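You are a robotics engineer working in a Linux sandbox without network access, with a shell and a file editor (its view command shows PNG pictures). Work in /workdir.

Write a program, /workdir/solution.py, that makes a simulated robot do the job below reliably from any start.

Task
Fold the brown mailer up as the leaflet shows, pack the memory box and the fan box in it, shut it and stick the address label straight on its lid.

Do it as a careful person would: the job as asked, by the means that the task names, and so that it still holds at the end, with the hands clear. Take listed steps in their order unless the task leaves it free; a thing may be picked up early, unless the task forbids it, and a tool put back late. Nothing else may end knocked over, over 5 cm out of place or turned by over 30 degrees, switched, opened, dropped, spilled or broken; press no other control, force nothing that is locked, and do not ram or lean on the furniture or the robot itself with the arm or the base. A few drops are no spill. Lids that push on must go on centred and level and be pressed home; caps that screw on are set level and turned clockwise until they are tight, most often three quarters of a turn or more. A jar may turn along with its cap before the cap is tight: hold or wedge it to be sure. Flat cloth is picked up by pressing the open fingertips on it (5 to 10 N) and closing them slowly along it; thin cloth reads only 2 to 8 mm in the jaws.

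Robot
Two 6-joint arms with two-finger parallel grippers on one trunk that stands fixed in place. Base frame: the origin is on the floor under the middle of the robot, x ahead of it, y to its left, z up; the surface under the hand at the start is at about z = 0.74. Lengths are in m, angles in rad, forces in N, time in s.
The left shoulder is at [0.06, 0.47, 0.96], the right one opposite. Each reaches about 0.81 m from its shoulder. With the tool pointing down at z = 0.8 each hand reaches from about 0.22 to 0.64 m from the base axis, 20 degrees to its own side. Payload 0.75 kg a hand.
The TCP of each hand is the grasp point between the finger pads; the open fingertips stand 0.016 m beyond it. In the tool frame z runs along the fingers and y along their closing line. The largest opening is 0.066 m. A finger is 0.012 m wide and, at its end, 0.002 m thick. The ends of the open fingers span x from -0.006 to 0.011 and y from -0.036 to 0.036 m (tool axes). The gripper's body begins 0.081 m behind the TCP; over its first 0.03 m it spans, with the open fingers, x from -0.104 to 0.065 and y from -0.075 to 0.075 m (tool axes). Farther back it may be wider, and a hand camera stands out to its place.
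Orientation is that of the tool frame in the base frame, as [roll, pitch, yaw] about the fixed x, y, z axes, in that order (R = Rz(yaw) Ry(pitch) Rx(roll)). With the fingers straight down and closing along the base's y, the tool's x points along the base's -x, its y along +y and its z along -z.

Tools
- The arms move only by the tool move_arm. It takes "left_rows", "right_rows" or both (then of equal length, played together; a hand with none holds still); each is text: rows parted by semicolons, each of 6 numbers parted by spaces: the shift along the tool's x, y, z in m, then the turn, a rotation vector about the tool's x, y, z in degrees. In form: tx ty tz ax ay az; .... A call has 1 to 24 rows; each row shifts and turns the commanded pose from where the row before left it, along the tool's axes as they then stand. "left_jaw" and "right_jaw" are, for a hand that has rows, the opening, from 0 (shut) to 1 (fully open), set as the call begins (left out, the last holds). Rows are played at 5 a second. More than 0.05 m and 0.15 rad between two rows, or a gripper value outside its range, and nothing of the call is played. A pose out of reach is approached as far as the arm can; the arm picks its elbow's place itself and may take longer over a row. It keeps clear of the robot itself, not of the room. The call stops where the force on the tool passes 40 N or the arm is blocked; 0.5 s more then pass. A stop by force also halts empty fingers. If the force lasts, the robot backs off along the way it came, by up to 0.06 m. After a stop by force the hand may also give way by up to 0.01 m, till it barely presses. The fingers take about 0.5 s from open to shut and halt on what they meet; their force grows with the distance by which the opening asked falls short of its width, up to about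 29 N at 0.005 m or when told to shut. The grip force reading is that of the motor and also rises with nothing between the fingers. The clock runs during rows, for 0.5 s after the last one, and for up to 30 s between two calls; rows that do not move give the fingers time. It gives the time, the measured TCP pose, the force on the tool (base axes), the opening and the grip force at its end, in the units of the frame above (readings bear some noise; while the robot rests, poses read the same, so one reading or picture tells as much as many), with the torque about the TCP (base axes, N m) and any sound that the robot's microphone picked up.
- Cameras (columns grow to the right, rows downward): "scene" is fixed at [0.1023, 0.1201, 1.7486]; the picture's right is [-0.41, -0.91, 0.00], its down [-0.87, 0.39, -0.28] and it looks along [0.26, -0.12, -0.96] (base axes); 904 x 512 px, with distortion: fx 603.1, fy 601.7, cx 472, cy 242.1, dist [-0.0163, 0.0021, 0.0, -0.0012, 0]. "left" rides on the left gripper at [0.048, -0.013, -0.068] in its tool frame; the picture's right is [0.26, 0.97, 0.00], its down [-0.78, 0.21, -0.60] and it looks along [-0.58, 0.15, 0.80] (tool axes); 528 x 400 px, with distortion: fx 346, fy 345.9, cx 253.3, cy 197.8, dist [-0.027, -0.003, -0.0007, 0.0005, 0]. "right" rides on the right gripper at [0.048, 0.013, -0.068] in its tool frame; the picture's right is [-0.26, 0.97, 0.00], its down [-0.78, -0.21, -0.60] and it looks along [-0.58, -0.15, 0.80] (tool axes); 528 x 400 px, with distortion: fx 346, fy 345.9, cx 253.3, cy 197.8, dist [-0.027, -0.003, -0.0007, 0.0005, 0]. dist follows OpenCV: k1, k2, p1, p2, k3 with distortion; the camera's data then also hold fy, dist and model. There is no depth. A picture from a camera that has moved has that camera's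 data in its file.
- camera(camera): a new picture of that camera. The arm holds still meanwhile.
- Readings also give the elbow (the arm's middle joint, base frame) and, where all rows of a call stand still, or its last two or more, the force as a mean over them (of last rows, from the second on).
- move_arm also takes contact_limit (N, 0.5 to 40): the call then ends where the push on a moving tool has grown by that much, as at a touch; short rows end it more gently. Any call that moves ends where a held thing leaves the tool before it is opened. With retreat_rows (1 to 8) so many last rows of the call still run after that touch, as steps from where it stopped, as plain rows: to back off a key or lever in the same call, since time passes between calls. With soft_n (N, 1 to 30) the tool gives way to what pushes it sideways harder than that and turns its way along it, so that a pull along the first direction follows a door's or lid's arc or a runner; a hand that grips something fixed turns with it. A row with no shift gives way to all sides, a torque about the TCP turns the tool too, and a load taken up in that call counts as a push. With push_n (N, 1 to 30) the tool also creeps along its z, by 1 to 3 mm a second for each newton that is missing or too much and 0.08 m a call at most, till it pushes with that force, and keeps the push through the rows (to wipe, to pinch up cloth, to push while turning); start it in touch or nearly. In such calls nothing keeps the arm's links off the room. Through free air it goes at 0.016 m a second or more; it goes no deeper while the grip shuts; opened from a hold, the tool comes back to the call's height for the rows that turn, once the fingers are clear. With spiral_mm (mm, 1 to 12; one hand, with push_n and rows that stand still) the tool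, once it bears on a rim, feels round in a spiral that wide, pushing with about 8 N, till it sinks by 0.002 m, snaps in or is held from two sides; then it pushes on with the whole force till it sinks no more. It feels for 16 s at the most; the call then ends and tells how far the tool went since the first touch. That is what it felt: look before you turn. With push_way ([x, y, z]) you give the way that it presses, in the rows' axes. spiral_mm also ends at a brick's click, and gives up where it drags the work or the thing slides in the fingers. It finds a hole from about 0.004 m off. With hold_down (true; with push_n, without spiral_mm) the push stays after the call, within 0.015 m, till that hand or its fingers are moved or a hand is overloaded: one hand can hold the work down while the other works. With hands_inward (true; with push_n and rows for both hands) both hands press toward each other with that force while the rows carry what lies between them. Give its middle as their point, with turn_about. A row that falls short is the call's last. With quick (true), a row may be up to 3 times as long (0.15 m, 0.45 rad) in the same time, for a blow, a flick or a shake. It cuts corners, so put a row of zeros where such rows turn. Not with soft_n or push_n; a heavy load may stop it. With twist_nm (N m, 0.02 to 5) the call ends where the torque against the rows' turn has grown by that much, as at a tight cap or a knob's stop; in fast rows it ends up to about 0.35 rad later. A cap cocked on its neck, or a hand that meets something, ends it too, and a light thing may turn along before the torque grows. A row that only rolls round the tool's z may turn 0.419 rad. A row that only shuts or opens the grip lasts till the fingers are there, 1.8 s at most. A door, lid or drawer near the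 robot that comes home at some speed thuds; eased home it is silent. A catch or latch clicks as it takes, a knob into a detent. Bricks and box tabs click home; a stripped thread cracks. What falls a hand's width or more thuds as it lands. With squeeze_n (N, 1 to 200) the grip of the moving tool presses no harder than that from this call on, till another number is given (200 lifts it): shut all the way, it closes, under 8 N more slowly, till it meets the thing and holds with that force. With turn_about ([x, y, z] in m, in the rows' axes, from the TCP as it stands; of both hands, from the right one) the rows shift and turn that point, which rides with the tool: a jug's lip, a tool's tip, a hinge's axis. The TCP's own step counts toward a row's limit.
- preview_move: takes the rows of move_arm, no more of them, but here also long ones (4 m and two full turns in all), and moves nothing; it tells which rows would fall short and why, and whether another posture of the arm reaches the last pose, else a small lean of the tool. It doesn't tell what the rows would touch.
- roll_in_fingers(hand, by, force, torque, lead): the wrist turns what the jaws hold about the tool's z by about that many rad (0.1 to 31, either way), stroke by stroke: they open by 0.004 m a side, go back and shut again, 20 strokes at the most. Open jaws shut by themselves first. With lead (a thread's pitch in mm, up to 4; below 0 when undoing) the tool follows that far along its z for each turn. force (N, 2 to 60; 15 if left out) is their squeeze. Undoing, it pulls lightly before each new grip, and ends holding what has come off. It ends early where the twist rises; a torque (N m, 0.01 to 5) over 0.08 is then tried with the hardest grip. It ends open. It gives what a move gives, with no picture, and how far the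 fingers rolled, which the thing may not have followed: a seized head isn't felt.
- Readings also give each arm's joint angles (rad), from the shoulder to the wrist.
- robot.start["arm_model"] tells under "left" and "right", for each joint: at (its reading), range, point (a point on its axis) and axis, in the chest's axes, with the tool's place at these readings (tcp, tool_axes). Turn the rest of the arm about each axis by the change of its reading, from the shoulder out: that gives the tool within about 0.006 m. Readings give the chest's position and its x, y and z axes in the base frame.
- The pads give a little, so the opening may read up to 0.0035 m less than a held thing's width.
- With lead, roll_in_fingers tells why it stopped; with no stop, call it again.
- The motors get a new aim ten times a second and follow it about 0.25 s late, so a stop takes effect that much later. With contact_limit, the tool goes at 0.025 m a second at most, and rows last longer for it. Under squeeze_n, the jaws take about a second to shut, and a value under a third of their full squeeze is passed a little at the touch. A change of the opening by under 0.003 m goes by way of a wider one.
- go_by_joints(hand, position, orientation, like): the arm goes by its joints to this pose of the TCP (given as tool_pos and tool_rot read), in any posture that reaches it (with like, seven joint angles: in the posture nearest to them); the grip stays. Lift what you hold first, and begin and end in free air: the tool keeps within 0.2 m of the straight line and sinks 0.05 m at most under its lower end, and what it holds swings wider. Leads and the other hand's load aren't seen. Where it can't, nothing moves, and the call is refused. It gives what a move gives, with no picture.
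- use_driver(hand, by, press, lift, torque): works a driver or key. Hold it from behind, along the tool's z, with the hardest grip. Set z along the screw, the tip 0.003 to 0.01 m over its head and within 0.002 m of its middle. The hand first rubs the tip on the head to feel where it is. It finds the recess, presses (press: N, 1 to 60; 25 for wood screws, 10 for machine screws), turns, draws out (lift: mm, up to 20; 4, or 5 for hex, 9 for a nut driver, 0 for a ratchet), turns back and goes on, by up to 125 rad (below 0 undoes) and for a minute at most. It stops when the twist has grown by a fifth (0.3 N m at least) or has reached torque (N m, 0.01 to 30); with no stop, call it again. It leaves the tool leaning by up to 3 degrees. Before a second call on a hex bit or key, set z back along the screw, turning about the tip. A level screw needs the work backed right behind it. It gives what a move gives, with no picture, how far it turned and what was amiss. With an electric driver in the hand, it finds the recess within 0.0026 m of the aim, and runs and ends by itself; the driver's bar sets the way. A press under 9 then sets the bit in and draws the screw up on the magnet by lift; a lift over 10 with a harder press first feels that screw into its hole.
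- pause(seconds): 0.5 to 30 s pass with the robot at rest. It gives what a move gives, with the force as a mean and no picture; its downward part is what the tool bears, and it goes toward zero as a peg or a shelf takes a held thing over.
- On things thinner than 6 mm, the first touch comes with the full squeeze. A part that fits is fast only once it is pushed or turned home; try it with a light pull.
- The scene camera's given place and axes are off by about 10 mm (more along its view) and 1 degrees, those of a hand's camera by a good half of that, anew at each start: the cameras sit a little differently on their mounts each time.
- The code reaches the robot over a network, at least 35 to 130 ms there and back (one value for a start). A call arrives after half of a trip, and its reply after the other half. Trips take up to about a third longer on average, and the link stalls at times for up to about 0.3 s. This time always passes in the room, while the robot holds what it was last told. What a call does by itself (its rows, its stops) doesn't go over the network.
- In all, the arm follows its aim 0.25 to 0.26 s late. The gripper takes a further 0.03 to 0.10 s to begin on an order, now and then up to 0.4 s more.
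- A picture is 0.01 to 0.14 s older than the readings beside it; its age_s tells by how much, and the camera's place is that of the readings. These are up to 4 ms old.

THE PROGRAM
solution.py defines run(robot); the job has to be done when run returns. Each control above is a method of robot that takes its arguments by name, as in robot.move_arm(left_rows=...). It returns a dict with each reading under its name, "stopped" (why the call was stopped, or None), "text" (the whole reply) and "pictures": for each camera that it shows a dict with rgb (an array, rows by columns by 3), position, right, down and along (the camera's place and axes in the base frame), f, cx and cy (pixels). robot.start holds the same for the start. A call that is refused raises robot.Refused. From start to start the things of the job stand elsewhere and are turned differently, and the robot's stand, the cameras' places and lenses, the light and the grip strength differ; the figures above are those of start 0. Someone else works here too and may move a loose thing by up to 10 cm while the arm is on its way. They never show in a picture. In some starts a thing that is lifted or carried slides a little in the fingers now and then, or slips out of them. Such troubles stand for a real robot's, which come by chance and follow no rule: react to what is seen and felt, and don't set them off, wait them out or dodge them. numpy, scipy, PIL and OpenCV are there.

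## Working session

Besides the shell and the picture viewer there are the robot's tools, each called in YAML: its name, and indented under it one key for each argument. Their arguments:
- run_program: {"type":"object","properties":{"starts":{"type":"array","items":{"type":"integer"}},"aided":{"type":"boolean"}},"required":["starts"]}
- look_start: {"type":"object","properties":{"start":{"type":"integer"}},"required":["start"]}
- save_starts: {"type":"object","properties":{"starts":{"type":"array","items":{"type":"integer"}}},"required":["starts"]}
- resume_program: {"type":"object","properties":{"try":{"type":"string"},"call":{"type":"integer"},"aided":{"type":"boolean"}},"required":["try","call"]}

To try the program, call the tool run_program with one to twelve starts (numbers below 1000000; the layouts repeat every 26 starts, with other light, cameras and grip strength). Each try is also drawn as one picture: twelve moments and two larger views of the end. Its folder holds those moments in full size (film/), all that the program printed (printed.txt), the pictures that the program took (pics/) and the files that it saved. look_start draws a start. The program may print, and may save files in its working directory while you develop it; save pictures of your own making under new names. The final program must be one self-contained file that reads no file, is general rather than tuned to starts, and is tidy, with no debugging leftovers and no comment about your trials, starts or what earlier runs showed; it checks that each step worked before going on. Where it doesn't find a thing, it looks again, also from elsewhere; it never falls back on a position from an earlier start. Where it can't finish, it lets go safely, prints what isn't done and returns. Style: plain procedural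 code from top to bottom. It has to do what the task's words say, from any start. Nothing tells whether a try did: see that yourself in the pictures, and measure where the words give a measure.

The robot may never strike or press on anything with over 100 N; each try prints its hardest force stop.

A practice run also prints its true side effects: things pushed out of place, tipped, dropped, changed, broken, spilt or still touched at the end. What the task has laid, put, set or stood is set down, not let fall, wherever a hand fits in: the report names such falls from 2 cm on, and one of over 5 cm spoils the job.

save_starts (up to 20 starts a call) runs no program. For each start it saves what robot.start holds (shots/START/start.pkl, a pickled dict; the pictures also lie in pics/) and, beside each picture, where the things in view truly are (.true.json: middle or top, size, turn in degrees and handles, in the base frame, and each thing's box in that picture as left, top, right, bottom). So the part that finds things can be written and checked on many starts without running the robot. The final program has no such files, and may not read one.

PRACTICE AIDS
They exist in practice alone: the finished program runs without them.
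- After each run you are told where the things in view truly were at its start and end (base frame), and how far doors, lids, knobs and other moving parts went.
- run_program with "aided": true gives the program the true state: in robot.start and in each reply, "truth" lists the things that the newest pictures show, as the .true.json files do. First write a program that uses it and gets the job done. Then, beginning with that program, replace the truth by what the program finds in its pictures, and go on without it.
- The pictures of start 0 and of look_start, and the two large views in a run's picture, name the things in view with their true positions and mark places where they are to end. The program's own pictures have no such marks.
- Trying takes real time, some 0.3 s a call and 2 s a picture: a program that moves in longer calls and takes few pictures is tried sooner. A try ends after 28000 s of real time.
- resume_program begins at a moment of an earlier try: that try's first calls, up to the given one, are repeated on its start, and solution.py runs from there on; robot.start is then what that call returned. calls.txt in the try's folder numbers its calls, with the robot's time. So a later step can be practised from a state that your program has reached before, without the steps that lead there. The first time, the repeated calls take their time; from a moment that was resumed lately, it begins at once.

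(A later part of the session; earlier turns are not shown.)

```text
truly, parts that move: brown mailer front wall turns from 90 (shut) to 0 (open) degrees: 0 at the start, 0 to 146 on the way, 85.3 at the end; brown mailer right front ear turns from 90 (shut) to 0 (open) degrees: -0 at the start, -21.6 to 147.4 on the way, 89.5 at the end; brown mailer left front ear turns from 90 (shut) to 0 (open) degrees: -0 at the start, -21.6 to 140.1 on the way, 89.5 at the end; brown mailer right outer wall turns from 90 (shut) to 0 (open) degrees: -0 at the start, -3.3 to 90.4 on the way, 89.6 at the end; brown mailer left outer wall turns from 90 (shut) to 0 (open) degrees: -0 at the start, -0.3 to 90.4 on the way, 89.6 at the end; brown mailer right wall top turns from 90 (shut) to 0 (open) degrees: 0 at the start, -0.4 to 98.1 on the way, 94.6 at the end; brown mailer back wall turns from 90 (shut) to 0 (open) degrees: -0 at the start, -0.1 to 149.1 on the way, 91.1 at the end; brown mailer right inner wall turns from 90 (shut) to 0 (open) degrees: 0 at the start, 0 to 109.8 on the way, 84.8 at the end

start 259: the program ran to its end; ended at 1593 s after 810 calls; force stops 0; side effects: none; picture: runs/089_start259/film.png
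truly, at the start (base frame, m): brown mailer middle [0.404, 0.244, 0.741], turned -95.0 degrees; memory box middle [0.479, -0.156, 0.748], turned 93.0 degrees; brown mailer inside top [0.408, 0.244, 0.743], turned -95.0 degrees; fan box middle [0.366, -0.147, 0.751], turned 158.0 degrees; address label middle [0.394, -0.305, 0.815], turned -93.0 degrees; brown mailer right inner wall middle [0.387, 0.043, 0.741], turned to 0.0 degrees (shut 90.0, open 0.0); brown mailer right front ear middle [0.306, 0.137, 0.741], turned to -0.0 degrees (shut 90.0, open 0.0); brown mailer right outer wall middle [0.393, 0.117, 0.741], turned to -0.0 degrees (shut 90.0, open 0.0); brown mailer front wall middle [0.314, 0.251, 0.741], turned to 0.0 degrees (shut 90.0, open 0.0); brown mailer right wall top middle [0.39, 0.08, 0.741], turned to 0.0 degrees (shut 90.0, open 0.0); label feeder middle [0.42, -0.306, 0.777], turned -93.0 degrees; brown mailer right back ear middle [0.483, 0.122, 0.741], turned to 0.0 degrees (shut 90.0, open 0.0); brown mailer back wall middle [0.494, 0.236, 0.741], turned to -0.0 degrees (shut 90.0, open 0.0); brown mailer left front ear middle [0.325, 0.366, 0.741], turned to -0.0 degrees (shut 90.0, open 0.0); mailer leaflet middle [0.666, -0.174, 0.873], turned -86.0 degrees; brown mailer left outer wall middle [0.415, 0.371, 0.741], turned to -0.0 degrees (shut 90.0, open 0.0)
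truly, at the end (base frame, m): address label middle [0.405, 0.147, 0.809], turned -72.0 degrees; label feeder middle [0.42, -0.306, 0.777], turned -93.0 degrees; brown mailer left wall top middle [0.367, 0.254, 0.809], turned to 92.3 degrees (shut 90.0, open 0.0); brown mailer left outer wall middle [0.366, 0.257, 0.776], turned to 89.6 degrees (shut 90.0, open 0.0); brown mailer left inner wall middle [0.368, 0.25, 0.776], turned to 87.1 degrees (shut 90.0, open 0.0); brown mailer left lid wing middle [0.374, 0.245, 0.782], turned to 95.7 degrees (shut 90.0, open 0.0); brown mailer left front ear middle [0.334, 0.243, 0.776], turned to 89.5 degrees (shut 90.0, open 0.0); brown mailer lid middle [0.398, 0.169, 0.807], turned to 93.3 degrees (shut 90.0, open 0.0); brown mailer back wall middle [0.449, 0.186, 0.776], turned to 89.1 degrees (shut 90.0, open 0.0); brown mailer tuck flap middle [0.345, 0.151, 0.774], turned to 86.0 degrees (shut 90.0, open 0.0); brown mailer front wall middle [0.339, 0.149, 0.775], turned to 85.2 degrees (shut 90.0, open 0.0); mailer leaflet middle [0.666, -0.174, 0.873], turned -86.0 degrees
truly, parts that move: brown mailer right inner wall turns from 90 (shut) to 0 (open) degrees: 0 at the start, 0 to 110.3 on the way, 84.7 at the end; brown mailer right front ear turns from 90 (shut) to 0 (open) degrees: -0 at the start, -18.3 to 149.5 on the way, 89.5 at the end; brown mailer right outer wall turns from 90 (shut) to 0 (open) degrees: -0 at the start, -3.3 to 90.4 on the way, 89.6 at the end; brown mailer front wall turns from 90 (shut) to 0 (open) degrees: 0 at the start, 0 to 144.7 on the way, 85.2 at the end; brown mailer right wall top turns from 90 (shut) to 0 (open) degrees: 0 at the start, -0.5 to 99 on the way, 94.7 at the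 end; brown mailer right back ear turns from 90 (shut) to 0 (open) degrees: 0 at the start, -37.5 to 145.5 on the way, 89.5 at the end; brown mailer back wall turns from 90 (shut) to 0 (open) degrees: -0 at the start, -0.1 to 150.4 on the way, 89.1 at the end; brown mailer left front ear turns from 90 (shut) to 0 (open) degrees: -0 at the start, -18.3 to 136.9 on the way, 89.5 at the end

start 260: the program ran to its end; ended at 1580 s after 805 calls; force stops 0; side effects: none; picture: runs/089_start260/film.png
truly, at the start (base frame, m): brown mailer middle [0.372, 0.244, 0.741], turned -90.0 degrees; memory box middle [0.349, -0.075, 0.748], turned 179.0 degrees; brown mailer inside top [0.376, 0.244, 0.743], turned -90.0 degrees; fan box middle [0.486, -0.017, 0.751], turned 91.0 degrees; address label middle [0.357, -0.228, 0.815], turned -115.0 degrees; brown mailer front wall middle [0.282, 0.243, 0.741], turned to 0.0 degrees (shut 90.0, open 0.0); brown mailer right inner wall middle [0.373, 0.042, 0.741], turned to 0.0 degrees (shut 90.0, open 0.0); brown mailer right front ear middle [0.283, 0.128, 0.741], turned to -0.0 degrees (shut 90.0, open 0.0); brown mailer back wall middle [0.463, 0.244, 0.741], turned to -0.0 degrees (shut 90.0, open 0.0); brown mailer right outer wall middle [0.373, 0.116, 0.741], turned to -0.0 degrees (shut 90.0, open 0.0); brown mailer left front ear middle [0.283, 0.358, 0.741], turned to -0.0 degrees (shut 90.0, open 0.0); brown mailer left outer wall middle [0.372, 0.371, 0.741], turned to -0.0 degrees (shut 90.0, open 0.0); brown mailer right wall top middle [0.373, 0.079, 0.741], turned to 0.0 degrees (shut 90.0, open 0.0); label feeder middle [0.381, -0.24, 0.777], turned -115.0 degrees; brown mailer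 right back ear middle [0.462, 0.129, 0.741], turned to 0.0 degrees (shut 90.0, open 0.0); brown mailer left back ear middle [0.461, 0.359, 0.741], turned to 0.0 degrees (shut 90.0, open 0.0)
truly, at the end (base frame, m): address label middle [0.403, 0.155, 0.809], turned -69.0 degrees; label feeder middle [0.381, -0.24, 0.777], turned -115.0 degrees; brown mailer left wall top middle [0.363, 0.256, 0.809], turned to 92.2 degrees (shut 90.0, open 0.0); brown mailer left outer wall middle [0.361, 0.259, 0.776], turned to 89.6 degrees (shut 90.0, open 0.0); brown mailer left inner wall middle [0.364, 0.253, 0.776], turned to 87.2 degrees (shut 90.0, open 0.0); brown mailer left lid wing middle [0.368, 0.248, 0.782], turned to 93.7 degrees (shut 90.0, open 0.0); brown mailer lid middle [0.397, 0.173, 0.807], turned to 92.0 degrees (shut 90.0, open 0.0); brown mailer back wall middle [0.448, 0.193, 0.776], turned to 90.4 degrees (shut 90.0, open 0.0); brown mailer tuck flap middle [0.346, 0.153, 0.774], turned to 87.4 degrees (shut 90.0, open 0.0); brown mailer front wall middle [0.341, 0.15, 0.775], turned to 85.5 degrees (shut 90.0, open 0.0); mailer leaflet middle [0.64, -0.133, 0.873], turned -91.0 degrees
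truly, parts that move: brown mailer front wall turns from 90 (shut) to 0 (open) degrees: 0 at the start, 0 to 146.8 on the way, 85.5 at the end; brown mailer right inner wall turns from 90 (shut) to 0 (open) degrees: 0 at the start, 0 to 110.5 on the way, 84.7 at the end; brown mailer right front ear turns from 90 (shut) to 0 (open) degrees: -0 at the start, -23.9 to 150.7 on the way, 89.5 at the end; brown mailer back wall turns from 90 (shut) to 0 (open) degrees: -0 at the start, -0.1 to 151.1 on the way, 90.4 at the end; brown mailer right outer wall turns from 90 (shut) to 0 (open) degrees: -0 at the start, -1.7 to 90.4 on the way, 89.6 at the end; brown mailer left front ear turns from 90 (shut) to 0 (open) degrees: -0 at the start, -23.9 to 139.1 on the way, 89.5 at the end; brown mailer left outer wall turns from 90 (shut) to 0 (open) degrees: -0 at the start, -0.5 to 90.4 on the way, 89.6 at the end; brown mailer right wall top turns from 90 (shut) to 0 (open) degrees: 0 at the start, -0.5 to 96 on the way, 94.7 at the end

start 261: the program ran to its end; ended at 1675 s after 808 calls; force stops 0; side effects: none; picture: runs/089_start261/film.png
truly, at the start (base frame, m): brown mailer middle [0.364, 0.248, 0.741], turned -72.0 degrees; memory box middle [0.339, -0.088, 0.748], turned -11.0 degrees; brown mailer inside top [0.368, 0.249, 0.743], turned -72.0 degrees; fan box middle [0.404, -0.174, 0.751], turned 10.0 degrees; address label middle [0.389, -0.307, 0.815], turned -99.0 degrees; brown mailer back wall middle [0.45, 0.276, 0.741], turned to -0.0 degrees (shut 90.0, open 0.0); brown mailer right back ear middle [0.485, 0.167, 0.741], turned to 0.0 degrees (shut 90.0, open 0.0); brown mailer right outer wall middle [0.404, 0.127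, 0.741], turned to -0.0 degrees (shut 90.0, open 0.0); brown mailer lid middle [0.534, 0.304, 0.741], turned to -0.0 degrees (shut 90.0, open 0.0); brown mailer left back ear middle [0.412, 0.385, 0.741], turned to 0.0 degrees (shut 90.0, open 0.0); brown mailer front wall middle [0.278, 0.219, 0.741], turned to 0.0 degrees (shut 90.0, open 0.0); brown mailer left outer wall middle [0.324, 0.368, 0.741], turned to -0.0 degrees (shut 90.0, open 0.0); brown mailer right wall top middle [0.416, 0.091, 0.741], turned to 0.0 degrees (shut 90.0, open 0.0); brown mailer right lid wing middle [0.568, 0.203, 0.741], turned to 0.0 degrees (shut 90.0, open 0.0); brown mailer right front ear middle [0.316, 0.11, 0.741], turned to -0.0 degrees (shut 90.0, open 0.0); brown mailer left lid wing middle [0.5, 0.406, 0.741], turned to 0.0 degrees (shut 90.0, open 0.0)
truly, at the end (base frame, m): address label middle [0.402, 0.151, 0.809], turned -72.0 degrees; label feeder middle [0.414, -0.311, 0.777], turned -99.0 degrees; brown mailer left wall top middle [0.363, 0.258, 0.809], turned to 92.6 degrees (shut 90.0, open 0.0); brown mailer left back ear middle [0.395, 0.269, 0.776], turned to 89.5 degrees (shut 90.0, open 0.0); brown mailer left outer wall middle [0.362, 0.261, 0.776], turned to 89.6 degrees (shut 90.0, open 0.0); brown mailer left inner wall middle [0.364, 0.254, 0.776], turned to 86.8 degrees (shut 90.0, open 0.0); brown mailer left lid wing middle [0.374, 0.25, 0.782], turned to 96.2 degrees (shut 90.0, open 0.0); brown mailer left front ear middle [0.331, 0.247, 0.776], turned to 89.5 degrees (shut 90.0, open 0.0); brown mailer lid middle [0.398, 0.175, 0.807], turned to 97.2 degrees (shut 90.0, open 0.0); mailer leaflet middle [0.603, -0.158, 0.873], turned -88.0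 degrees; brown mailer back wall middle [0.447, 0.191, 0.776], turned to 85.2 degrees (shut 90.0, open 0.0); brown mailer tuck flap middle [0.343, 0.157, 0.774], turned to 81.8 degrees (shut 90.0, open 0.0); brown mailer front wall middle [0.335, 0.154, 0.775], turned to 85.6 degrees (shut 90.0, open 0.0)
truly, parts that move: brown mailer back wall turns from 90 (shut) to 0 (open) degrees: -0 at the start, -0.1 to 149.1 on the way, 85.2 at the end; brown mailer right back ear turns from 90 (shut) to 0 (open) degrees: 0 at the start, -31.6 to 142.5 on the way, 89.5 at the end; brown mailer right outer wall turns from 90 (shut) to 0 (open) degrees: -0 at the start, -0.9 to 90.4 on the way, 89.6 at the end; brown mailer lid turns from 90 (shut) to 0 (open) degrees: -0 at the start, -22.6 to 97.2 on the way, 97.2 at the end; brown mailer left back ear turns from 90 (shut) to 0 (open) degrees: 0 at the start, -31.6 to 143.5 on the way, 89.5 at the end; brown mailer front wall turns from 90 (shut) to 0 (open) degrees: 0 at the start, 0 to 144.9 on the way, 85.6 at the end; brown mailer left outer wall turns from 90 (shut) to 0 (open) degrees: -0 at the start, -0.6 to 90.4 on the way, 89.6 at the end; brown mailer right wall top turns from 90 (shut) to 0 (open) degrees: 0 at the start, -0.6 to 96.5 on the way, 94.7 at the end

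start 262: the program ran to its end; ended at 1688 s after 825 calls; force stops 1, the hardest at 40 N; side effects: none; picture: runs/089_start262/film.png
truly, at the start (base frame, m): brown mailer middle [0.467, 0.465, 0.741], turned -115.0 degrees; memory box middle [0.49, 0.183, 0.748], turned 60.0 degrees; brown mailer inside top [0.471, 0.463, 0.743], turned -115.0 degrees; fan box middle [0.455, 0.036, 0.751], turned 28.0 degrees; address label middle [0.409, -0.124, 0.815], turned -90.0 degrees; brown mailer right front ear middle [0.338, 0.398, 0.741], turned to -0.0 degrees (shut 90.0, open 0.0); brown mailer right outer wall middle [0.413, 0.349, 0.741], turned to -0.0 degrees (shut 90.0, open 0.0); brown mailer front wall middle [0.385, 0.503, 0.741], turned to 0.0 degrees (shut 90.0, open 0.0); brown mailer right wall top middle [0.398, 0.315, 0.741], turned to 0.0 degrees (shut 90.0, open 0.0); brown mailer right inner wall middle [0.382, 0.282, 0.741], turned to 0.0 degrees (shut 90.0, open 0.0); brown mailer right back ear middle [0.5, 0.323, 0.741], turned to 0.0 degrees (shut 90.0, open 0.0); brown mailer back wall middle [0.549, 0.427, 0.741], turned to -0.0 degrees (shut 90.0, open 0.0); brown mailer left front ear middle [0.435, 0.607, 0.741], turned to -0.0 degrees (shut 90.0, open 0.0); brown mailer left outer wall middle [0.521, 0.58, 0.741], turned to -0.0 degrees (shut 90.0, open 0.0); brown mailer right lid wing middle [0.585, 0.292, 0.741], turned to 0.0 degrees (shut 90.0, open 0.0); brown mailer left back ear middle [0.596, 0.532, 0.741], turned to 0.0 degrees (shut 90.0, open 0.0)
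truly, at the end (base frame, m): address label middle [0.399, 0.162, 0.809], turned -82.0 degrees; brown mailer left wall top middle [0.381, 0.274, 0.809], turned to 92.7 degrees (shut 90.0, open 0.0); brown mailer left outer wall middle [0.381, 0.278, 0.776], turned to 89.6 degrees (shut 90.0, open 0.0); brown mailer left front ear middle [0.348, 0.27, 0.776], turned to 89.5 degrees (shut 90.0, open 0.0); brown mailer left inner wall middle [0.382, 0.271, 0.776], turned to 86.7 degrees (shut 90.0, open 0.0); brown mailer left lid wing middle [0.388, 0.267, 0.782], turned to 90.6 degrees (shut 90.0, open 0.0); brown mailer left back ear middle [0.414, 0.278, 0.775], turned to 89.5 degrees (shut 90.0, open 0.0); label feeder middle [0.435, -0.125, 0.777], turned -90.0 degrees; brown mailer lid middle [0.397, 0.185, 0.807], turned to 94.3 degrees (shut 90.0, open 0.0); brown mailer front wall middle [0.335, 0.177, 0.775], turned to 85.9 degrees (shut 90.0, open 0.0); brown mailer tuck flap middle [0.341, 0.178, 0.774], turned to 84.9 degrees (shut 90.0, open 0.0); brown mailer back wall middle [0.45, 0.192, 0.776], turned to 88.1 degrees (shut 90.0, open 0.0)
truly, parts that move: brown mailer right front ear turns from 90 (shut) to 0 (open) degrees: -0 at the start, -21.1 to 149.8 on the way, 89.5 at the end; brown mailer right outer wall turns from 90 (shut) to 0 (open) degrees: -0 at the start, -1.6 to 90.4 on the way, 89.6 at the end; brown mailer front wall turns from 90 (shut) to 0 (open) degrees: 0 at the start, 0 to 145.8 on the way, 85.9 at the end; brown mailer right wall top turns from 90 (shut) to 0 (open) degrees: 0 at the start, -0.7 to 96.2 on the way, 94.7 at the end; brown mailer right inner wall turns from 90 (shut) to 0 (open) degrees: 0 at the start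, 0 to 110.2 on the way, 84.7 at the end; brown mailer right back ear turns from 90 (shut) to 0 (open) degrees: 0 at the start, -25.9 to 140.5 on the way, 89.5 at the end; brown mailer back wall turns from 90 (shut) to 0 (open) degrees: -0 at the start, -0.1 to 147.1 on the way, 88.1 at the end; brown mailer left front ear turns from 90 (shut) to 0 (open) degrees: -0 at the start, -21.1 to 140.4 on the way, 89.5 at the end
Trying again: stopped in row 3 (right hand): the force on the tool passed its limit at 40 N (the readings are from after the stop); the commanded pose is now the measured one

start 263: the program ran to its end; ended at 1654 s after 832 calls; force stops 0; side effects: none; picture: runs/089_start263/film.png
truly, at the start (base frame, m): brown mailer middle [0.366, 0.289, 0.741], turned -98.0 degrees; memory box middle [0.394, -0.054, 0.748], turned 11.0 degrees; brown mailer inside top [0.37, 0.288, 0.743], turned -98.0 degrees; fan box middle [0.432, -0.136, 0.751], turned -2.0 degrees; address label middle [0.365, -0.246, 0.815], turned -85.0 degrees; brown mailer back wall middle [0.456, 0.276, 0.741], turned to -0.0 degrees (shut 90.0, open 0.0); brown mailer left back ear middle [0.471, 0.39, 0.741], turned to 0.0 degrees (shut 90.0, open 0.0); brown mailer left outer wall middle [0.384, 0.415, 0.741], turned to -0.0 degrees (shut 90.0, open 0.0); brown mailer lid middle [0.544, 0.264, 0.741], turned to -0.0 degrees (shut 90.0, open 0.0); brown mailer right back ear middle [0.439, 0.162, 0.741], turned to 0.0 degrees (shut 90.0, open 0.0); brown mailer front wall middle [0.277, 0.301, 0.741], turned to -0.0 degrees (shut 90.0, open 0.0); brown mailer right outer wall middle [0.349, 0.162, 0.741], turned to -0.0 degrees (shut 90.0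, open 0.0); brown mailer left wall top middle [0.389, 0.452, 0.741], turned to 0.0 degrees (shut 90.0, open 0.0); brown mailer left lid wing middle [0.559, 0.37, 0.741], turned to 0.0 degrees (shut 90.0, open 0.0); brown mailer left front ear middle [0.294, 0.415, 0.741], turned to -0.0 degrees (shut 90.0, open 0.0); brown mailer right lid wing middle [0.529, 0.158, 0.741], turned to 0.0 degrees (shut 90.0, open 0.0)
truly, at the end (base frame, m): address label middle [0.396, 0.154, 0.809], turned -76.0 degrees; label feeder middle [0.391, -0.244, 0.777], turned -85.0 degrees; brown mailer left wall top middle [0.362, 0.264, 0.809], turned to 93.0 degrees (shut 90.0, open 0.0); brown mailer left outer wall middle [0.362, 0.267, 0.776], turned to 89.6 degrees (shut 90.0, open 0.0); brown mailer left lid wing middle [0.369, 0.256, 0.782], turned to 93.1 degrees (shut 90.0, open 0.0); brown mailer left inner wall middle [0.363, 0.26, 0.776], turned to 86.4 degrees (shut 90.0, open 0.0); brown mailer left front ear middle [0.329, 0.255, 0.776], turned to 89.5 degrees (shut 90.0, open 0.0); brown mailer lid middle [0.389, 0.178, 0.807], turned to 94.0 degrees (shut 90.0, open 0.0); brown mailer back wall middle [0.441, 0.191, 0.776], turned to 88.4 degrees (shut 90.0, open 0.0); brown mailer tuck flap middle [0.335, 0.163, 0.774], turned to 85.2 degrees (shut 90.0, open 0.0); brown mailer front wall middle [0.328, 0.161, 0.775], turned to 85.2 degrees (shut 90.0, open 0.0); mailer leaflet middle [0.652, -0.144, 0.873], turned -91.0 degrees
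truly, parts that move: brown mailer back wall turns from 90 (shut) to 0 (open) degrees: -0 at the start, -0.1 to 149.9 on the way, 88.4 at the end; brown mailer left back ear turns from 90 (shut) to 0 (open) degrees: 0 at the start, -35.2 to 145.1 on the way, 89.5 at the end; brown mailer left outer wall turns from 90 (shut) to 0 (open) degrees: -0 at the start, -0.8 to 90.4 on the way, 89.6 at the end; brown mailer lid turns from 90 (shut) to 0 (open) degrees: -0 at the start, -3.2 to 94.1 on the way, 94 at the end; brown mailer right back ear turns from 90 (shut) to 0 (open) degrees: 0 at the start, -35.2 to 141.4 on the way, 89.5 at the end; brown mailer front wall turns from 90 (shut) to 0 (open) degrees: -0 at the start, -0 to 146 on the way, 85.2 at the end; brown mailer right outer wall turns from 90 (shut) to 0 (open) degrees: -0 at the start, -1.3 to 90.4 on the way, 89.6 at the end; brown mailer left wall top turns from 90 (shut) to 0 (open) degrees: 0 at the start, -0.9 to 95.8 on the way, 93 at the end

start 264: the program ran to its end; ended at 1614 s after 822 calls; force stops 0; side effects: none; picture: runs/089_start264/film.png
truly, at the start (base frame, m): brown mailer middle [0.346, 0.212, 0.741], turned -74.0 degrees; memory box middle [0.476, -0.024, 0.748], turned -115.0 degrees; brown mailer inside top [0.35, 0.213, 0.743], turned -74.0 degrees; fan box middle [0.322, -0.039, 0.751], turned -88.0 degrees; address label middle [0.425, -0.197, 0.815], turned -103.0 degrees; brown mailer back wall middle [0.433, 0.237, 0.741], turned to 0.0 degrees (shut 90.0, open 0.0); brown mailer right front ear middle [0.292, 0.076, 0.742], turned to 0.0 degrees (shut 90.0, open 0.0); brown mailer front wall middle [0.259, 0.186, 0.741], turned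 to -0.0 degrees (shut 90.0, open 0.0); brown mailer right inner wall middle [0.402, 0.018, 0.742], turned to 0.0 degrees (shut 90.0, open 0.0); brown mailer left outer wall middle [0.31, 0.334, 0.742], turned to 0.0 degrees (shut 90.0, open 0.0); brown mailer right wall top middle [0.392, 0.053, 0.742], turned to -0.0 degrees (shut 90.0, open 0.0); brown mailer left back ear middle [0.399, 0.347, 0.741], turned to 0.0 degrees (shut 90.0, open 0.0); brown mailer right outer wall middle [0.381, 0.089, 0.742], turned to 0.0 degrees (shut 90.0, open 0.0); brown mailer right back ear middle [0.464, 0.126, 0.742], turned to 0.0 degrees (shut 90.0, open 0.0); brown mailer left front ear middle [0.228, 0.297, 0.741], turned to 0.0 degrees (shut 90.0, open 0.0); brown mailer left wall top middle [0.3, 0.37, 0.742], turned to -0.0 degrees (shut 90.0, open 0.0)
truly, at the end (base frame, m): brown mailer middle [0.402, 0.167, 0.741], turned -70.0 degrees; address label middle [0.409, 0.148, 0.808], turned -70.0 degrees; label feeder middle [0.451, -0.202, 0.777], turned -103.0 degrees; brown mailer left wall top middle [0.371, 0.252, 0.809], turned to 92.7 degrees (shut 90.0, open 0.0); brown mailer left back ear middle [0.403, 0.263, 0.776], turned to 89.5 degrees (shut 90.0, open 0.0); brown mailer left outer wall middle [0.37, 0.255, 0.776], turned to 89.6 degrees (shut 90.0, open 0.0); brown mailer left inner wall middle [0.372, 0.248, 0.776], turned to 86.7 degrees (shut 90.0, open 0.0); brown mailer left lid wing middle [0.383, 0.245, 0.782], turned to 95.2 degrees (shut 90.0, open 0.0); brown mailer left front ear middle [0.339, 0.24, 0.776], turned to 89.5 degrees (shut 90.0, open 0.0); brown mailer lid middle [0.408, 0.169, 0.807], turned to 97.1 degrees (shut 90.0, open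 0.0); brown mailer back wall middle [0.458, 0.187, 0.776], turned to 85.3 degrees (shut 90.0, open 0.0); brown mailer tuck flap middle [0.354, 0.15, 0.774], turned to 81.8 degrees (shut 90.0, open 0.0); brown mailer front wall middle [0.346, 0.147, 0.775], turned to 85.6 degrees (shut 90.0, open 0.0); mailer leaflet middle [0.639, -0.085, 0.873], turned -90.0 degrees
truly, parts that move: brown mailer back wall turns from 90 (shut) to 0 (open) degrees: 0 at the start, -0.1 to 147.8 on the way, 85.3 at the end; brown mailer right front ear turns from 90 (shut) to 0 (open) degrees: 0 at the start, -21.6 to 148.1 on the way, 89.5 at the end; brown mailer front wall turns from 90 (shut) to 0 (open) degrees: -0 at the start, -0 to 146 on the way, 85.6 at the end; brown mailer right inner wall turns from 90 (shut) to 0 (open) degrees: 0 at the start, 0 to 112.5 on the way, 84.7 at the end; brown mailer left outer wall turns from 90 (shut) to 0 (open) degrees: 0 at the start, -0.9 to 90.4 on the way, 89.6 at the end; brown mailer right wall top turns from 90 (shut) to 0 (open) degrees: -0 at the start, -0.6 to 96.2 on the way, 94.7 at the end; brown mailer left back ear turns from 90 (shut) to 0 (open) degrees: 0 at the start, -27.8 to 144.8 on the way, 89.5 at the end; brown mailer right outer wall turns from 90 (shut) to 0 (open) degrees: 0 at the start, -0.8 to 90.4 on the way, 89.6 at the end

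start 265: the program ran to its end; ended at 1619 s after 823 calls; force stops 0; side effects: none; picture: runs/089_start265/film.png
truly, at the start (base frame, m): brown mailer middle [0.384, 0.199, 0.741], turned -90.0 degrees; memory box middle [0.37, -0.095, 0.748], turned 172.0 degrees; brown mailer inside top [0.388, 0.199, 0.743], turned -90.0 degrees; fan box middle [0.366, -0.207, 0.751], turned -177.0 degrees; address label middle [0.323, -0.324, 0.815], turned -87.0 degrees; mailer leaflet middle [0.572, -0.164, 0.873], turned -92.0 degrees; label feeder middle [0.349, -0.323, 0.777], turned -87.0 degrees; brown mailer right inner wall middle [0.384, -0.003, 0.741], turned to 0.0 degrees (shut 90.0, open 0.0); brown mailer right wall top middle [0.384, 0.034, 0.741], turned to 0.0 degrees (shut 90.0, open 0.0); brown mailer front wall middle [0.294, 0.199, 0.741], turned to 0.0 degrees (shut 90.0, open 0.0); brown mailer right front ear middle [0.295, 0.084, 0.741], turned to -0.0 degrees (shut 90.0, open 0.0); brown mailer right outer wall middle [0.384, 0.071, 0.741], turned to -0.0 degrees (shut 90.0, open 0.0); brown mailer left front ear middle [0.295, 0.314, 0.741], turned to -0.0 degrees (shut 90.0, open 0.0); brown mailer back wall middle [0.475, 0.199, 0.741], turned to -0.0 degrees (shut 90.0, open 0.0); brown mailer right back ear middle [0.473, 0.084, 0.741], turned to 0.0 degrees (shut 90.0, open 0.0); brown mailer left outer wall middle [0.384, 0.326, 0.741], turned to -0.0 degrees (shut 90.0, open 0.0)
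truly, at the end (base frame, m): address label middle [0.407, 0.143, 0.809], turned -73.0 degrees; label feeder middle [0.35, -0.323, 0.777], turned -88.0 degrees; brown mailer left wall top middle [0.369, 0.248, 0.809], turned to 92.2 degrees (shut 90.0, open 0.0); brown mailer left outer wall middle [0.368, 0.251, 0.776], turned to 89.6 degrees (shut 90.0, open 0.0); brown mailer left back ear middle [0.4, 0.258, 0.775], turned to 89.5 degrees (shut 90.0, open 0.0); brown mailer left inner wall middle [0.37, 0.245, 0.776], turned to 87.2 degrees (shut 90.0, open 0.0); brown mailer left lid wing middle [0.377, 0.24, 0.782], turned to 94.4 degrees (shut 90.0, open 0.0); brown mailer left front ear middle [0.336, 0.238, 0.776], turned to 89.5 degrees (shut 90.0, open 0.0); mailer leaflet middle [0.572, -0.164, 0.873], turned -92.0 degrees; brown mailer lid middle [0.401, 0.164, 0.807], turned to 95.2 degrees (shut 90.0, open 0.0); brown mailer back wall middle [0.451, 0.18, 0.776], turned to 87.2 degrees (shut 90.0, open 0.0); brown mailer tuck flap middle [0.347, 0.147, 0.774], turned to 84.0 degrees (shut 90.0, open 0.0); brown mailer front wall middle [0.339, 0.144, 0.775], turned to 85.2 degrees (shut 90.0, open 0.0)
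truly, parts that move: brown mailer right inner wall turns from 90 (shut) to 0 (open) degrees: 0 at the start, 0 to 110.2 on the way, 84.7 at the end; brown mailer right wall top turns from 90 (shut) to 0 (open) degrees: 0 at the start, -0.4 to 97.2 on the way, 94.7 at the end; brown mailer front wall turns from 90 (shut) to 0 (open) degrees: 0 at the start, 0 to 145.7 on the way, 85.2 at the end; brown mailer right front ear turns from 90 (shut) to 0 (open) degrees: -0 at the start, -20.9 to 150.6 on the way, 89.5 at the end; brown mailer right outer wall turns from 90 (shut) to 0 (open) degrees: -0 at the start, -4.4 to 90.4 on the way, 89.6 at the end; brown mailer left front ear turns from 90 (shut) to 0 (open) degrees: -0 at the start, -20.9 to 140.7 on the way, 89.5 at the end; brown mailer back wall turns from 90 (shut) to 0 (open) degrees: -0 at the start, -0.1 to 149.8 on the way, 87.2 at the end; brown mailer right back ear turns from 90 (shut) to 0 (open) degrees: 0 at the start, -34.8 to 143.4 on the way, 89.5 at the end

start 266: the program ran to its end; ended at 1665 s after 848 calls; force stops 0; side effects: none; picture: runs/089_start266/film.png
truly, at the start (base frame, m): brown mailer middle [0.408, 0.241, 0.741], turned -68.0 degrees; memory box middle [0.493, -0.076, 0.748], turned -44.0 degrees; brown mailer inside top [0.412, 0.243, 0.743], turned -68.0 degrees; fan box middle [0.365, -0.134, 0.751], turned 62.0 degrees; address label middle [0.419, -0.287, 0.815], turned -128.0 degrees; brown mailer right front ear middle [0.37, 0.101, 0.741], turned to -0.0 degrees (shut 90.0, open 0.0); brown mailer front wall middle [0.325, 0.207, 0.741], turned to 0.0 degrees (shut 90.0, open 0.0); brown mailer right outer wall middle [0.457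, 0.123, 0.741], turned to -0.0 degrees (shut 90.0, open 0.0); brown mailer left front ear middle [0.282, 0.314, 0.741], turned to -0.0 degrees (shut 90.0, open 0.0); brown mailer right wall top middle [0.471, 0.089, 0.741], turned to 0.0 degrees (shut 90.0, open 0.0); label feeder middle [0.439, -0.303, 0.777], turned -128.0 degrees; brown mailer right inner wall middle [0.485, 0.055, 0.741], turned to 0.0 degrees (shut 90.0, open 0.0); brown mailer left outer wall middle [0.36, 0.359, 0.741], turned to -0.0 degrees (shut 90.0, open 0.0); brown mailer right back ear middle [0.534, 0.168, 0.741], turned to 0.0 degrees (shut 90.0, open 0.0); brown mailer back wall middle [0.492, 0.275, 0.741], turned to -0.0 degrees (shut 90.0, open 0.0); brown mailer left wall top middle [0.346, 0.394, 0.741], turned to 0.0 degrees (shut 90.0, open 0.0)
truly, at the end (base frame, m): address label middle [0.396, 0.147, 0.809], turned -71.0 degrees; label feeder middle [0.439, -0.303, 0.777], turned -128.0 degrees; brown mailer left wall top middle [0.36, 0.254, 0.809], turned to 92.6 degrees (shut 90.0, open 0.0); brown mailer left outer wall middle [0.359, 0.257, 0.776], turned to 89.6 degrees (shut 90.0, open 0.0); brown mailer left inner wall middle [0.361, 0.25, 0.776], turned to 86.8 degrees (shut 90.0, open 0.0); brown mailer left front ear middle [0.328, 0.243, 0.776], turned to 89.5 degrees (shut 90.0, open 0.0); brown mailer lid middle [0.393, 0.17, 0.807], turned to 94.3 degrees (shut 90.0, open 0.0); brown mailer back wall middle [0.444, 0.188, 0.776], turned to 88.1 degrees (shut 90.0, open 0.0); brown mailer tuck flap middle [0.34, 0.152, 0.774], turned to 84.9 degrees (shut 90.0, open 0.0); brown mailer front wall middle [0.334, 0.149, 0.775], turned to 85.3 degrees (shut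 90.0, open 0.0); mailer leaflet middle [0.686, -0.153, 0.873], turned -91.0 degrees
truly, parts that move: brown mailer right front ear turns from 90 (shut) to 0 (open) degrees: -0 at the start, -21.7 to 147.4 on the way, 89.5 at the end; brown mailer front wall turns from 90 (shut) to 0 (open) degrees: 0 at the start, 0 to 146 on the way, 85.3 at the end; brown mailer right outer wall turns from 90 (shut) to 0 (open) degrees: -0 at the start, -1 to 90.4 on the way, 89.6 at the end; brown mailer left front ear turns from 90 (shut) to 0 (open) degrees: -0 at the start, -21.7 to 141.7 on the way, 89.5 at the end; brown mailer right wall top turns from 90 (shut) to 0 (open) degrees: 0 at the start, -0.7 to 99.5 on the way, 94.6 at the end; brown mailer right inner wall turns from 90 (shut) to 0 (open) degrees: 0 at the start, 0 to 110.9 on the way, 84.8 at the end; brown mailer left outer wall turns from 90 (shut) to 0 (open) degrees: -0 at the start, -0.5 to 90.4 on the way, 89.6 at the end; brown mailer right back ear turns from 90 (shut) to 0 (open) degrees: 0 at the start, -33.6 to 144.4 on the way, 89.5 at the end
Trying again: the memory box is not where it was

start 267: the program ran to its end; ended at 1177 s after 565 calls; force stops 12, the hardest at 48 N; side effects: none; picture: runs/089_start267/film.png
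truly, at the start (base frame, m): brown mailer middle [0.474, 0.371, 0.741], turned -47.0 degrees; memory box middle [0.388, 0.113, 0.748], turned -60.0 degrees; brown mailer inside top [0.476, 0.374, 0.743], turned -47.0 degrees; fan box middle [0.354, -0.069, 0.751], turned 174.0 degrees; address label middle [0.415, -0.206, 0.815], turned -98.0 degrees; brown mailer left front ear middle [0.33, 0.394, 0.741], turned to -0.0 degrees (shut 90.0, open 0.0); brown mailer left outer wall middle [0.386, 0.464, 0.741], turned to -0.0 degrees (shut 90.0, open 0.0); brown mailer front wall middle [0.408, 0.31, 0.741], turned to 0.0 degrees (shut 90.0, open 0.0); brown mailer left wall top middle [0.36, 0.491, 0.741], turned to 0.0 degrees (shut 90.0, open 0.0); brown mailer left inner wall middle [0.335, 0.518, 0.741], turned to 0.0 degrees (shut 90.0, open 0.0); brown mailer left back ear middle [0.459, 0.516, 0.741], turned to 0.0 degrees (shut 90.0, open 0.0); brown mailer back wall middle [0.539, 0.434, 0.741], turned to -0.0 degrees (shut 90.0, open 0.0); brown mailer right front ear middle [0.488, 0.227, 0.741], turned to -0.0 degrees (shut 90.0, open 0.0); brown mailer right outer wall middle [0.561, 0.279, 0.741], turned to -0.0 degrees (shut 90.0, open 0.0); label feeder middle [0.44, -0.21, 0.777], turned -98.0 degrees; brown mailer left lid wing middle [0.53, 0.573, 0.741], turned to 0.0 degrees (shut 90.0, open 0.0)
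truly, at the end (base frame, m): brown mailer middle [0.418, 0.313, 0.741], turned 72.0 degrees; memory box middle [0.364, 0.015, 0.748], turned 0.0 degrees; fan box middle [0.354, -0.069, 0.751], turned 174.0 degrees; address label middle [0.415, -0.206, 0.815], turned -98.0 degrees; brown mailer right lid wing middle [0.389, 0.435, 0.864], turned to 0.3 degrees (shut 90.0, open 0.0); brown mailer tuck flap middle [0.349, 0.335, 0.949], turned to 0.0 degrees (shut 90.0, open 0.0); brown mailer lid middle [0.355, 0.333, 0.864], turned to -0.3 degrees (shut 90.0, open 0.0); brown mailer right back ear middle [0.39, 0.442, 0.774], turned to -16.5 degrees (shut 90.0, open 0.0); brown mailer back wall middle [0.362, 0.331, 0.776], turned to 85.8 degrees (shut 90.0, open 0.0); label feeder middle [0.44, -0.21, 0.777], turned -98.0 degrees; brown mailer right wall top middle [0.469, 0.47, 0.742], turned to 0.5 degrees (shut 90.0, open 0.0); brown mailer right outer wall middle [0.457, 0.435, 0.742], turned to 0.0 degrees (shut 90.0, open 0.0); brown mailer right inner wall middle [0.48, 0.505, 0.742], turned to 0.5 degrees (shut 90.0, open 0.0); brown mailer left lid wing middle [0.323, 0.231, 0.864], turned to 0.4 degrees (shut 90.0, open 0.0); brown mailer right front ear middle [0.512, 0.404, 0.774], turned to -7.1 degrees (shut 90.0, open 0.0); brown mailer front wall middle [0.474, 0.295, 0.775], turned to 86.0 degrees (shut 90.0, open 0.0)
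truly, parts that move: brown mailer left front ear turns from 90 (shut) to 0 (open) degrees: -0 at the start, -19.4 to 140.3 on the way, 83.5 at the end; brown mailer left outer wall turns from 90 (shut) to 0 (open) degrees: -0 at the start, -0.4 to 90.4 on the way, 51.3 at the end; brown mailer front wall turns from 90 (shut) to 0 (open) degrees: 0 at the start, 0 to 145.1 on the way, 86 at the end; brown mailer left wall top turns from 90 (shut) to 0 (open) degrees: 0 at the start, -0.9 to 96.3 on the way, 45.4 at the end; brown mailer left inner wall turns from 90 (shut) to 0 (open) degrees: 0 at the start, 0 to 113.5 on the way, 68.1 at the end; brown mailer left back ear turns from 90 (shut) to 0 (open) degrees: 0 at the start, -36.9 to 145.1 on the way, 86 at the end; brown mailer back wall turns from 90 (shut) to 0 (open) degrees: -0 at the start, -0.1 to 150.3 on the way, 85.8 at the end; brown mailer right front ear turns from 90 (shut) to 0 (open) degrees: -0 at the start, -19.4 to -0 on the way, -7.1 at the end
Trying again: stopped in row 3 (right hand): the force on the tool passed its limit at 40 N (the readings are from after the stop); the commanded pose is now the measured one
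Trying again: stopped in row 4 (left hand): the force on the tool passed its limit at 46 N (the readings are from after the stop); the commanded pose is now the measured one
Trying again: stopped in row 4 (left hand): the force on the tool passed its limit at 45 N (the readings are from after the stop); the commanded pose is now the measured one
Trying again: stopped in row 4 (left hand): the force on the tool passed its limit at 45 N (the readings are from after the stop); the commanded pose is now the measured one
Trying again: stopped in row 4 (left hand): the force on the tool passed its limit at 44 N (the readings are from after the stop); the commanded pose is now the measured one
Trying again: stopped in row 4 (left hand): the force on the tool passed its limit at 46 N (the readings are from after the stop); the commanded pose is now the measured one
Trying again: stopped in row 4 (left hand): the force on the tool passed its limit at 48 N (the readings are from after the stop); the commanded pose is now the measured one
Trying again: stopped in row 4 (left hand): the force on the tool passed its limit at 46 N (the readings are from after the stop); the commanded pose is now the measured one
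Trying again: stopped in row 4 (left hand): the force on the tool passed its limit at 46 N (the readings are from after the stop); the commanded pose is now the measured one
Trying again: stopped in row 4 (left hand): the force on the tool passed its limit at 48 N (the readings are from after the stop); the commanded pose is now the measured one
Trying again: stopped in row 4 (left hand): the force on the tool passed its limit at 47 N (the readings are from after the stop); the commanded pose is now the measured one
Trying again: stopped in row 4 (left hand): the force on the tool passed its limit at 46 N (the readings are from after the stop); the commanded pose is now the measured one
Stopped: it did not work in several tries. Not done: fold the right ears; fold the right side; fold the right wing; pack the boxes; shut the lid; bring the mailer to the label; stick the label on; make sure that the lid is down and the label straight.
```

```bash
cd /workdir; ls runs/089_start267/pics | grep png | tr '\n' ' ' | cut -c300-1200; echo; awk '$1>=330 && $1<=460' runs/089_start267/calls.txt | grep -v move_arm | tr '\n' ';' | sed 's/ s / /g' | cut -c1-1500
```

```text
_right.png 100_right.png 104_right.png 107_right.png 110_right.png 115_left.png 118_left.png 160_left.png 164_left.png 179_left.png 183_left.png 208_left.png 214_left.png 234_left.png 237_left.png 254_left.png 257_left.png 269_left.png 273_left.png 286_left.png 289_left.png 310_left.png 313_left.png 333_left.png 337_left.png 349_left.png 353_left.png 376_left.png 379_left.png 406_left.png 409_left.png 412_left.png 415_left.png 424_left.png 427_left.png 437_left.png 440_left.png 443_left.png 446_left.png 456_left.png 459_left.png 462_left.png 466_left.png 475_left.png 478_left.png 482_left.png 485_left.png 494_left.png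 497_left.png 500_left.png 503_left.png 513_left.png 516_left.png 520_left.png 523_left.png 534_left.png 537_left.png 541_left.png 544_left.png 555_left.png 559_left.png 564_left.png 567_left.png 576_left.png 579_left.png 582_left.png 585_left.png 595_left.png 598_left.png 60

331 711.3 pause;332 711.5 camera;341 731.1 pause;345 735.6 go_by_joints;356 769.6 pause;357 769.8 camera;359 773.4 pause;360 773.5 camera;362 776.9 pause;363 777.0 camera;365 780.4 pause;366 780.5 camera;372 797.9 go_by_joints;374 803.3 pause;375 803.5 camera;377 806.8 pause;378 807.0 camera;384 818.0 go_by_joints;386 822.8 pause;387 822.9 camera;389 827.7 pause;390 827.9 camera;392 833.2 pause;393 833.3 camera;395 836.5 pause;396 836.6 camera;402 852.3 go_by_joints;404 858.0 pause;405 858.2 camera;407 862.6 pause;408 862.8 camera;410 866.8 pause;411 867.0 camera;414 874.8 pause;415 874.9 camera;421 892.1 go_by_joints;423 897.5 pause;424 897.7 camera;426 900.7 pause;427 900.8 camera;429 904.1 pause;430 904.2 camera;432 907.7 pause;433 907.8 camera;439 926.7 go_by_joints;441 931.5 pause;442 931.6 camera;444 935.0 pause;445 935.2 camera;447 939.3 pause;448 939.4 camera;450 942.7 pause;451 942.8 camera;457 960.5 go_by_joints;459 966.7 pause;460 966.8 camera;
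```

```bash
cd /workdir && grep -n "^def \|^[A-Z_, ]* = " dev/part_6erect.py dev/part_5boxes.py | cut -c5-130
```

```text
part_6erect.py:5:ON_FLAP, ON_LEFT_WALL, ON_RIGHT_WALL = (203, -5, 6), (-80, -5, 74), (81, -8, 74)
part_6erect.py:6:TIPPING, PACKING = spot(400, 280, 105), spot(446, 400, -71)
part_6erect.py:7:SHUTTING, LABELLING = (375, 235, -97), (388, 168, -68)
part_6erect.py:10:def off_edge(x, y, yaw, room=62):
part_6erect.py:15:def flat_place(x):
part_6erect.py:20:def left_out():
part_6erect.py:25:def right_out():
part_6erect.py:29:def lies_at(place):
part_6erect.py:33:def slope(name):
part_6erect.py:37:def let_up():
part_6erect.py:43:def stand_back():
part_6erect.py:48:def hold_down(point):
part_6erect.py:52:    T = max((tool(p, way + 180, tilt, way) for tilt in ((45, 35, 25) if point == ON_FLAP else (69,))),
part_6erect.py:67:def carry(*places):
part_6erect.py:75:def drag(place):
part_6erect.py:87:def carry_by_front(hand_up, *places):
part_6erect.py:98:def left_wall_hold(height):
part_6erect.py:102:def take_left_wall(height=45):
part_6erect.py:110:def leave_left_wall():
part_6erect.py:115:def turn_right_side_out():
part_6erect.py:129:def bring_tray(place):
part_6erect.py:144:FLAPS = {'front': ((-35, -124.5, 0), 68, 180), 'left inner': ((-234, 0, 0), 67, -90)}
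part_6erect.py:147:def pinch(name, gap, tilt, angle=0):
part_6erect.py:154:def tip_heights():
part_6erect.py:158:def slide_to_edge(name, inward):
part_6erect.py:183:def start_flap(name):
part_6erect.py:204:def catching(name, first, tilt, twist):
part_6erect.py:218:def catch(name, tilt, twist, ahead):
part_6erect.py:227:LEFT_GRASP = (35, -28)
part_6erect.py:228:LEFT_HOLD = catching('left inner', 20, *LEFT_GRASP)[0][-1]
part_6erect.py:231:def front_course(place, tilt, twist):
part_6erect.py:240:def front_grasp(place):
part_6erect.py:250:def starting_place():
part_6erect.py:259:    M = mailer['pose']
part_6erect.py:265:def blank_route(first, last):
part_6erect.py:274:def make_room():
part_6erect.py:298:def crease_front():
part_6erect.py:317:def fold_front():
part_6erect.py:328:def start_back():
part_6erect.py:345:def crease_back():
part_6erect.py:376:def fold_back():
part_6erect.py:391:SWING = (-28, 18, 62, 105, 146)
part_6erect.py:392:PUSHES = {
part_6erect.py:399:def push_round(name):
part_6erect.py:417:def fold_ear(name, held):
part_6erect.py:428:def lay_out(place):
part_6erect.py:434:def fold_left_ears():
part_6erect.py:441:def nudge_walls():
part_6erect.py:453:def side_angles(side, outer, top, inner):
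part_6erect.py:457:def left_swing(hold, *stages):
part_6erect.py:461:def raise_left_side():
part_6erect.py:475:def curl_left_side():
part_6erect.py:478:    T = placed('left inner') @ hold
part_6erect.py:494:def fork(side, u, z, outer=90, lean=0):
part_6erect.py:500:def push_over(side, curl):
part_6erect.py:517:def crease_top(side):
part_6erect.py:531:def press_ridge(side):
part_6erect.py:533:    T = placed(side + ' outer') @ crease(side + ' outer', -90) @ tool((SIDE[side] * 88.5, -8, 71), 90 - 90 
part_6erect.py:543:def push_upright(side):
part_6erect.py:553:def roll_side(side):
part_6erect.py:587:def stands(side):
part_6erect.py:592:def press_home(side):
part_6erect.py:600:def fold_left_side():
part_6erect.py:617:def fold_right_ears():
part_6erect.py:624:def tip_over():
part_6erect.py:639:def fold_right_side():
part_5boxes.py:5:def easy(hand, T, name):
part_5boxes.py:10:SLANTS = [np.eye(4), turn(UP, 10), turn(UP, -10),
part_5boxes.py:12:HOLDS = [tool((along, 0, 6), roll, tilt)
part_5boxes.py:14:MIDDLE = spot(310, 30, 0)
part_5boxes.py:17:def grasps(hand, name, pose, holds=HOLDS, slants=SLANTS):
part_5boxes.py:22:def packing_hold(name, pose):
part_5boxes.py:28:def confirm(hand, name, pose, within, likeness):
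part_5boxes.py:36:def in_hand(hand, name):
part_5boxes.py:40:def take_box(hand, name, slant, hold):
part_5boxes.py:41:    T = things[name] @ slant @ hold
part_5boxes.py:58:def set_down(hand, name, hold, place):
part_5boxes.py:68:def bring_box(hand, name, slant, hold, pose, exactly=False):
part_5boxes.py:83:def free_places(name):
part_5boxes.py:95:def shift_box(hand, name, suits):
```

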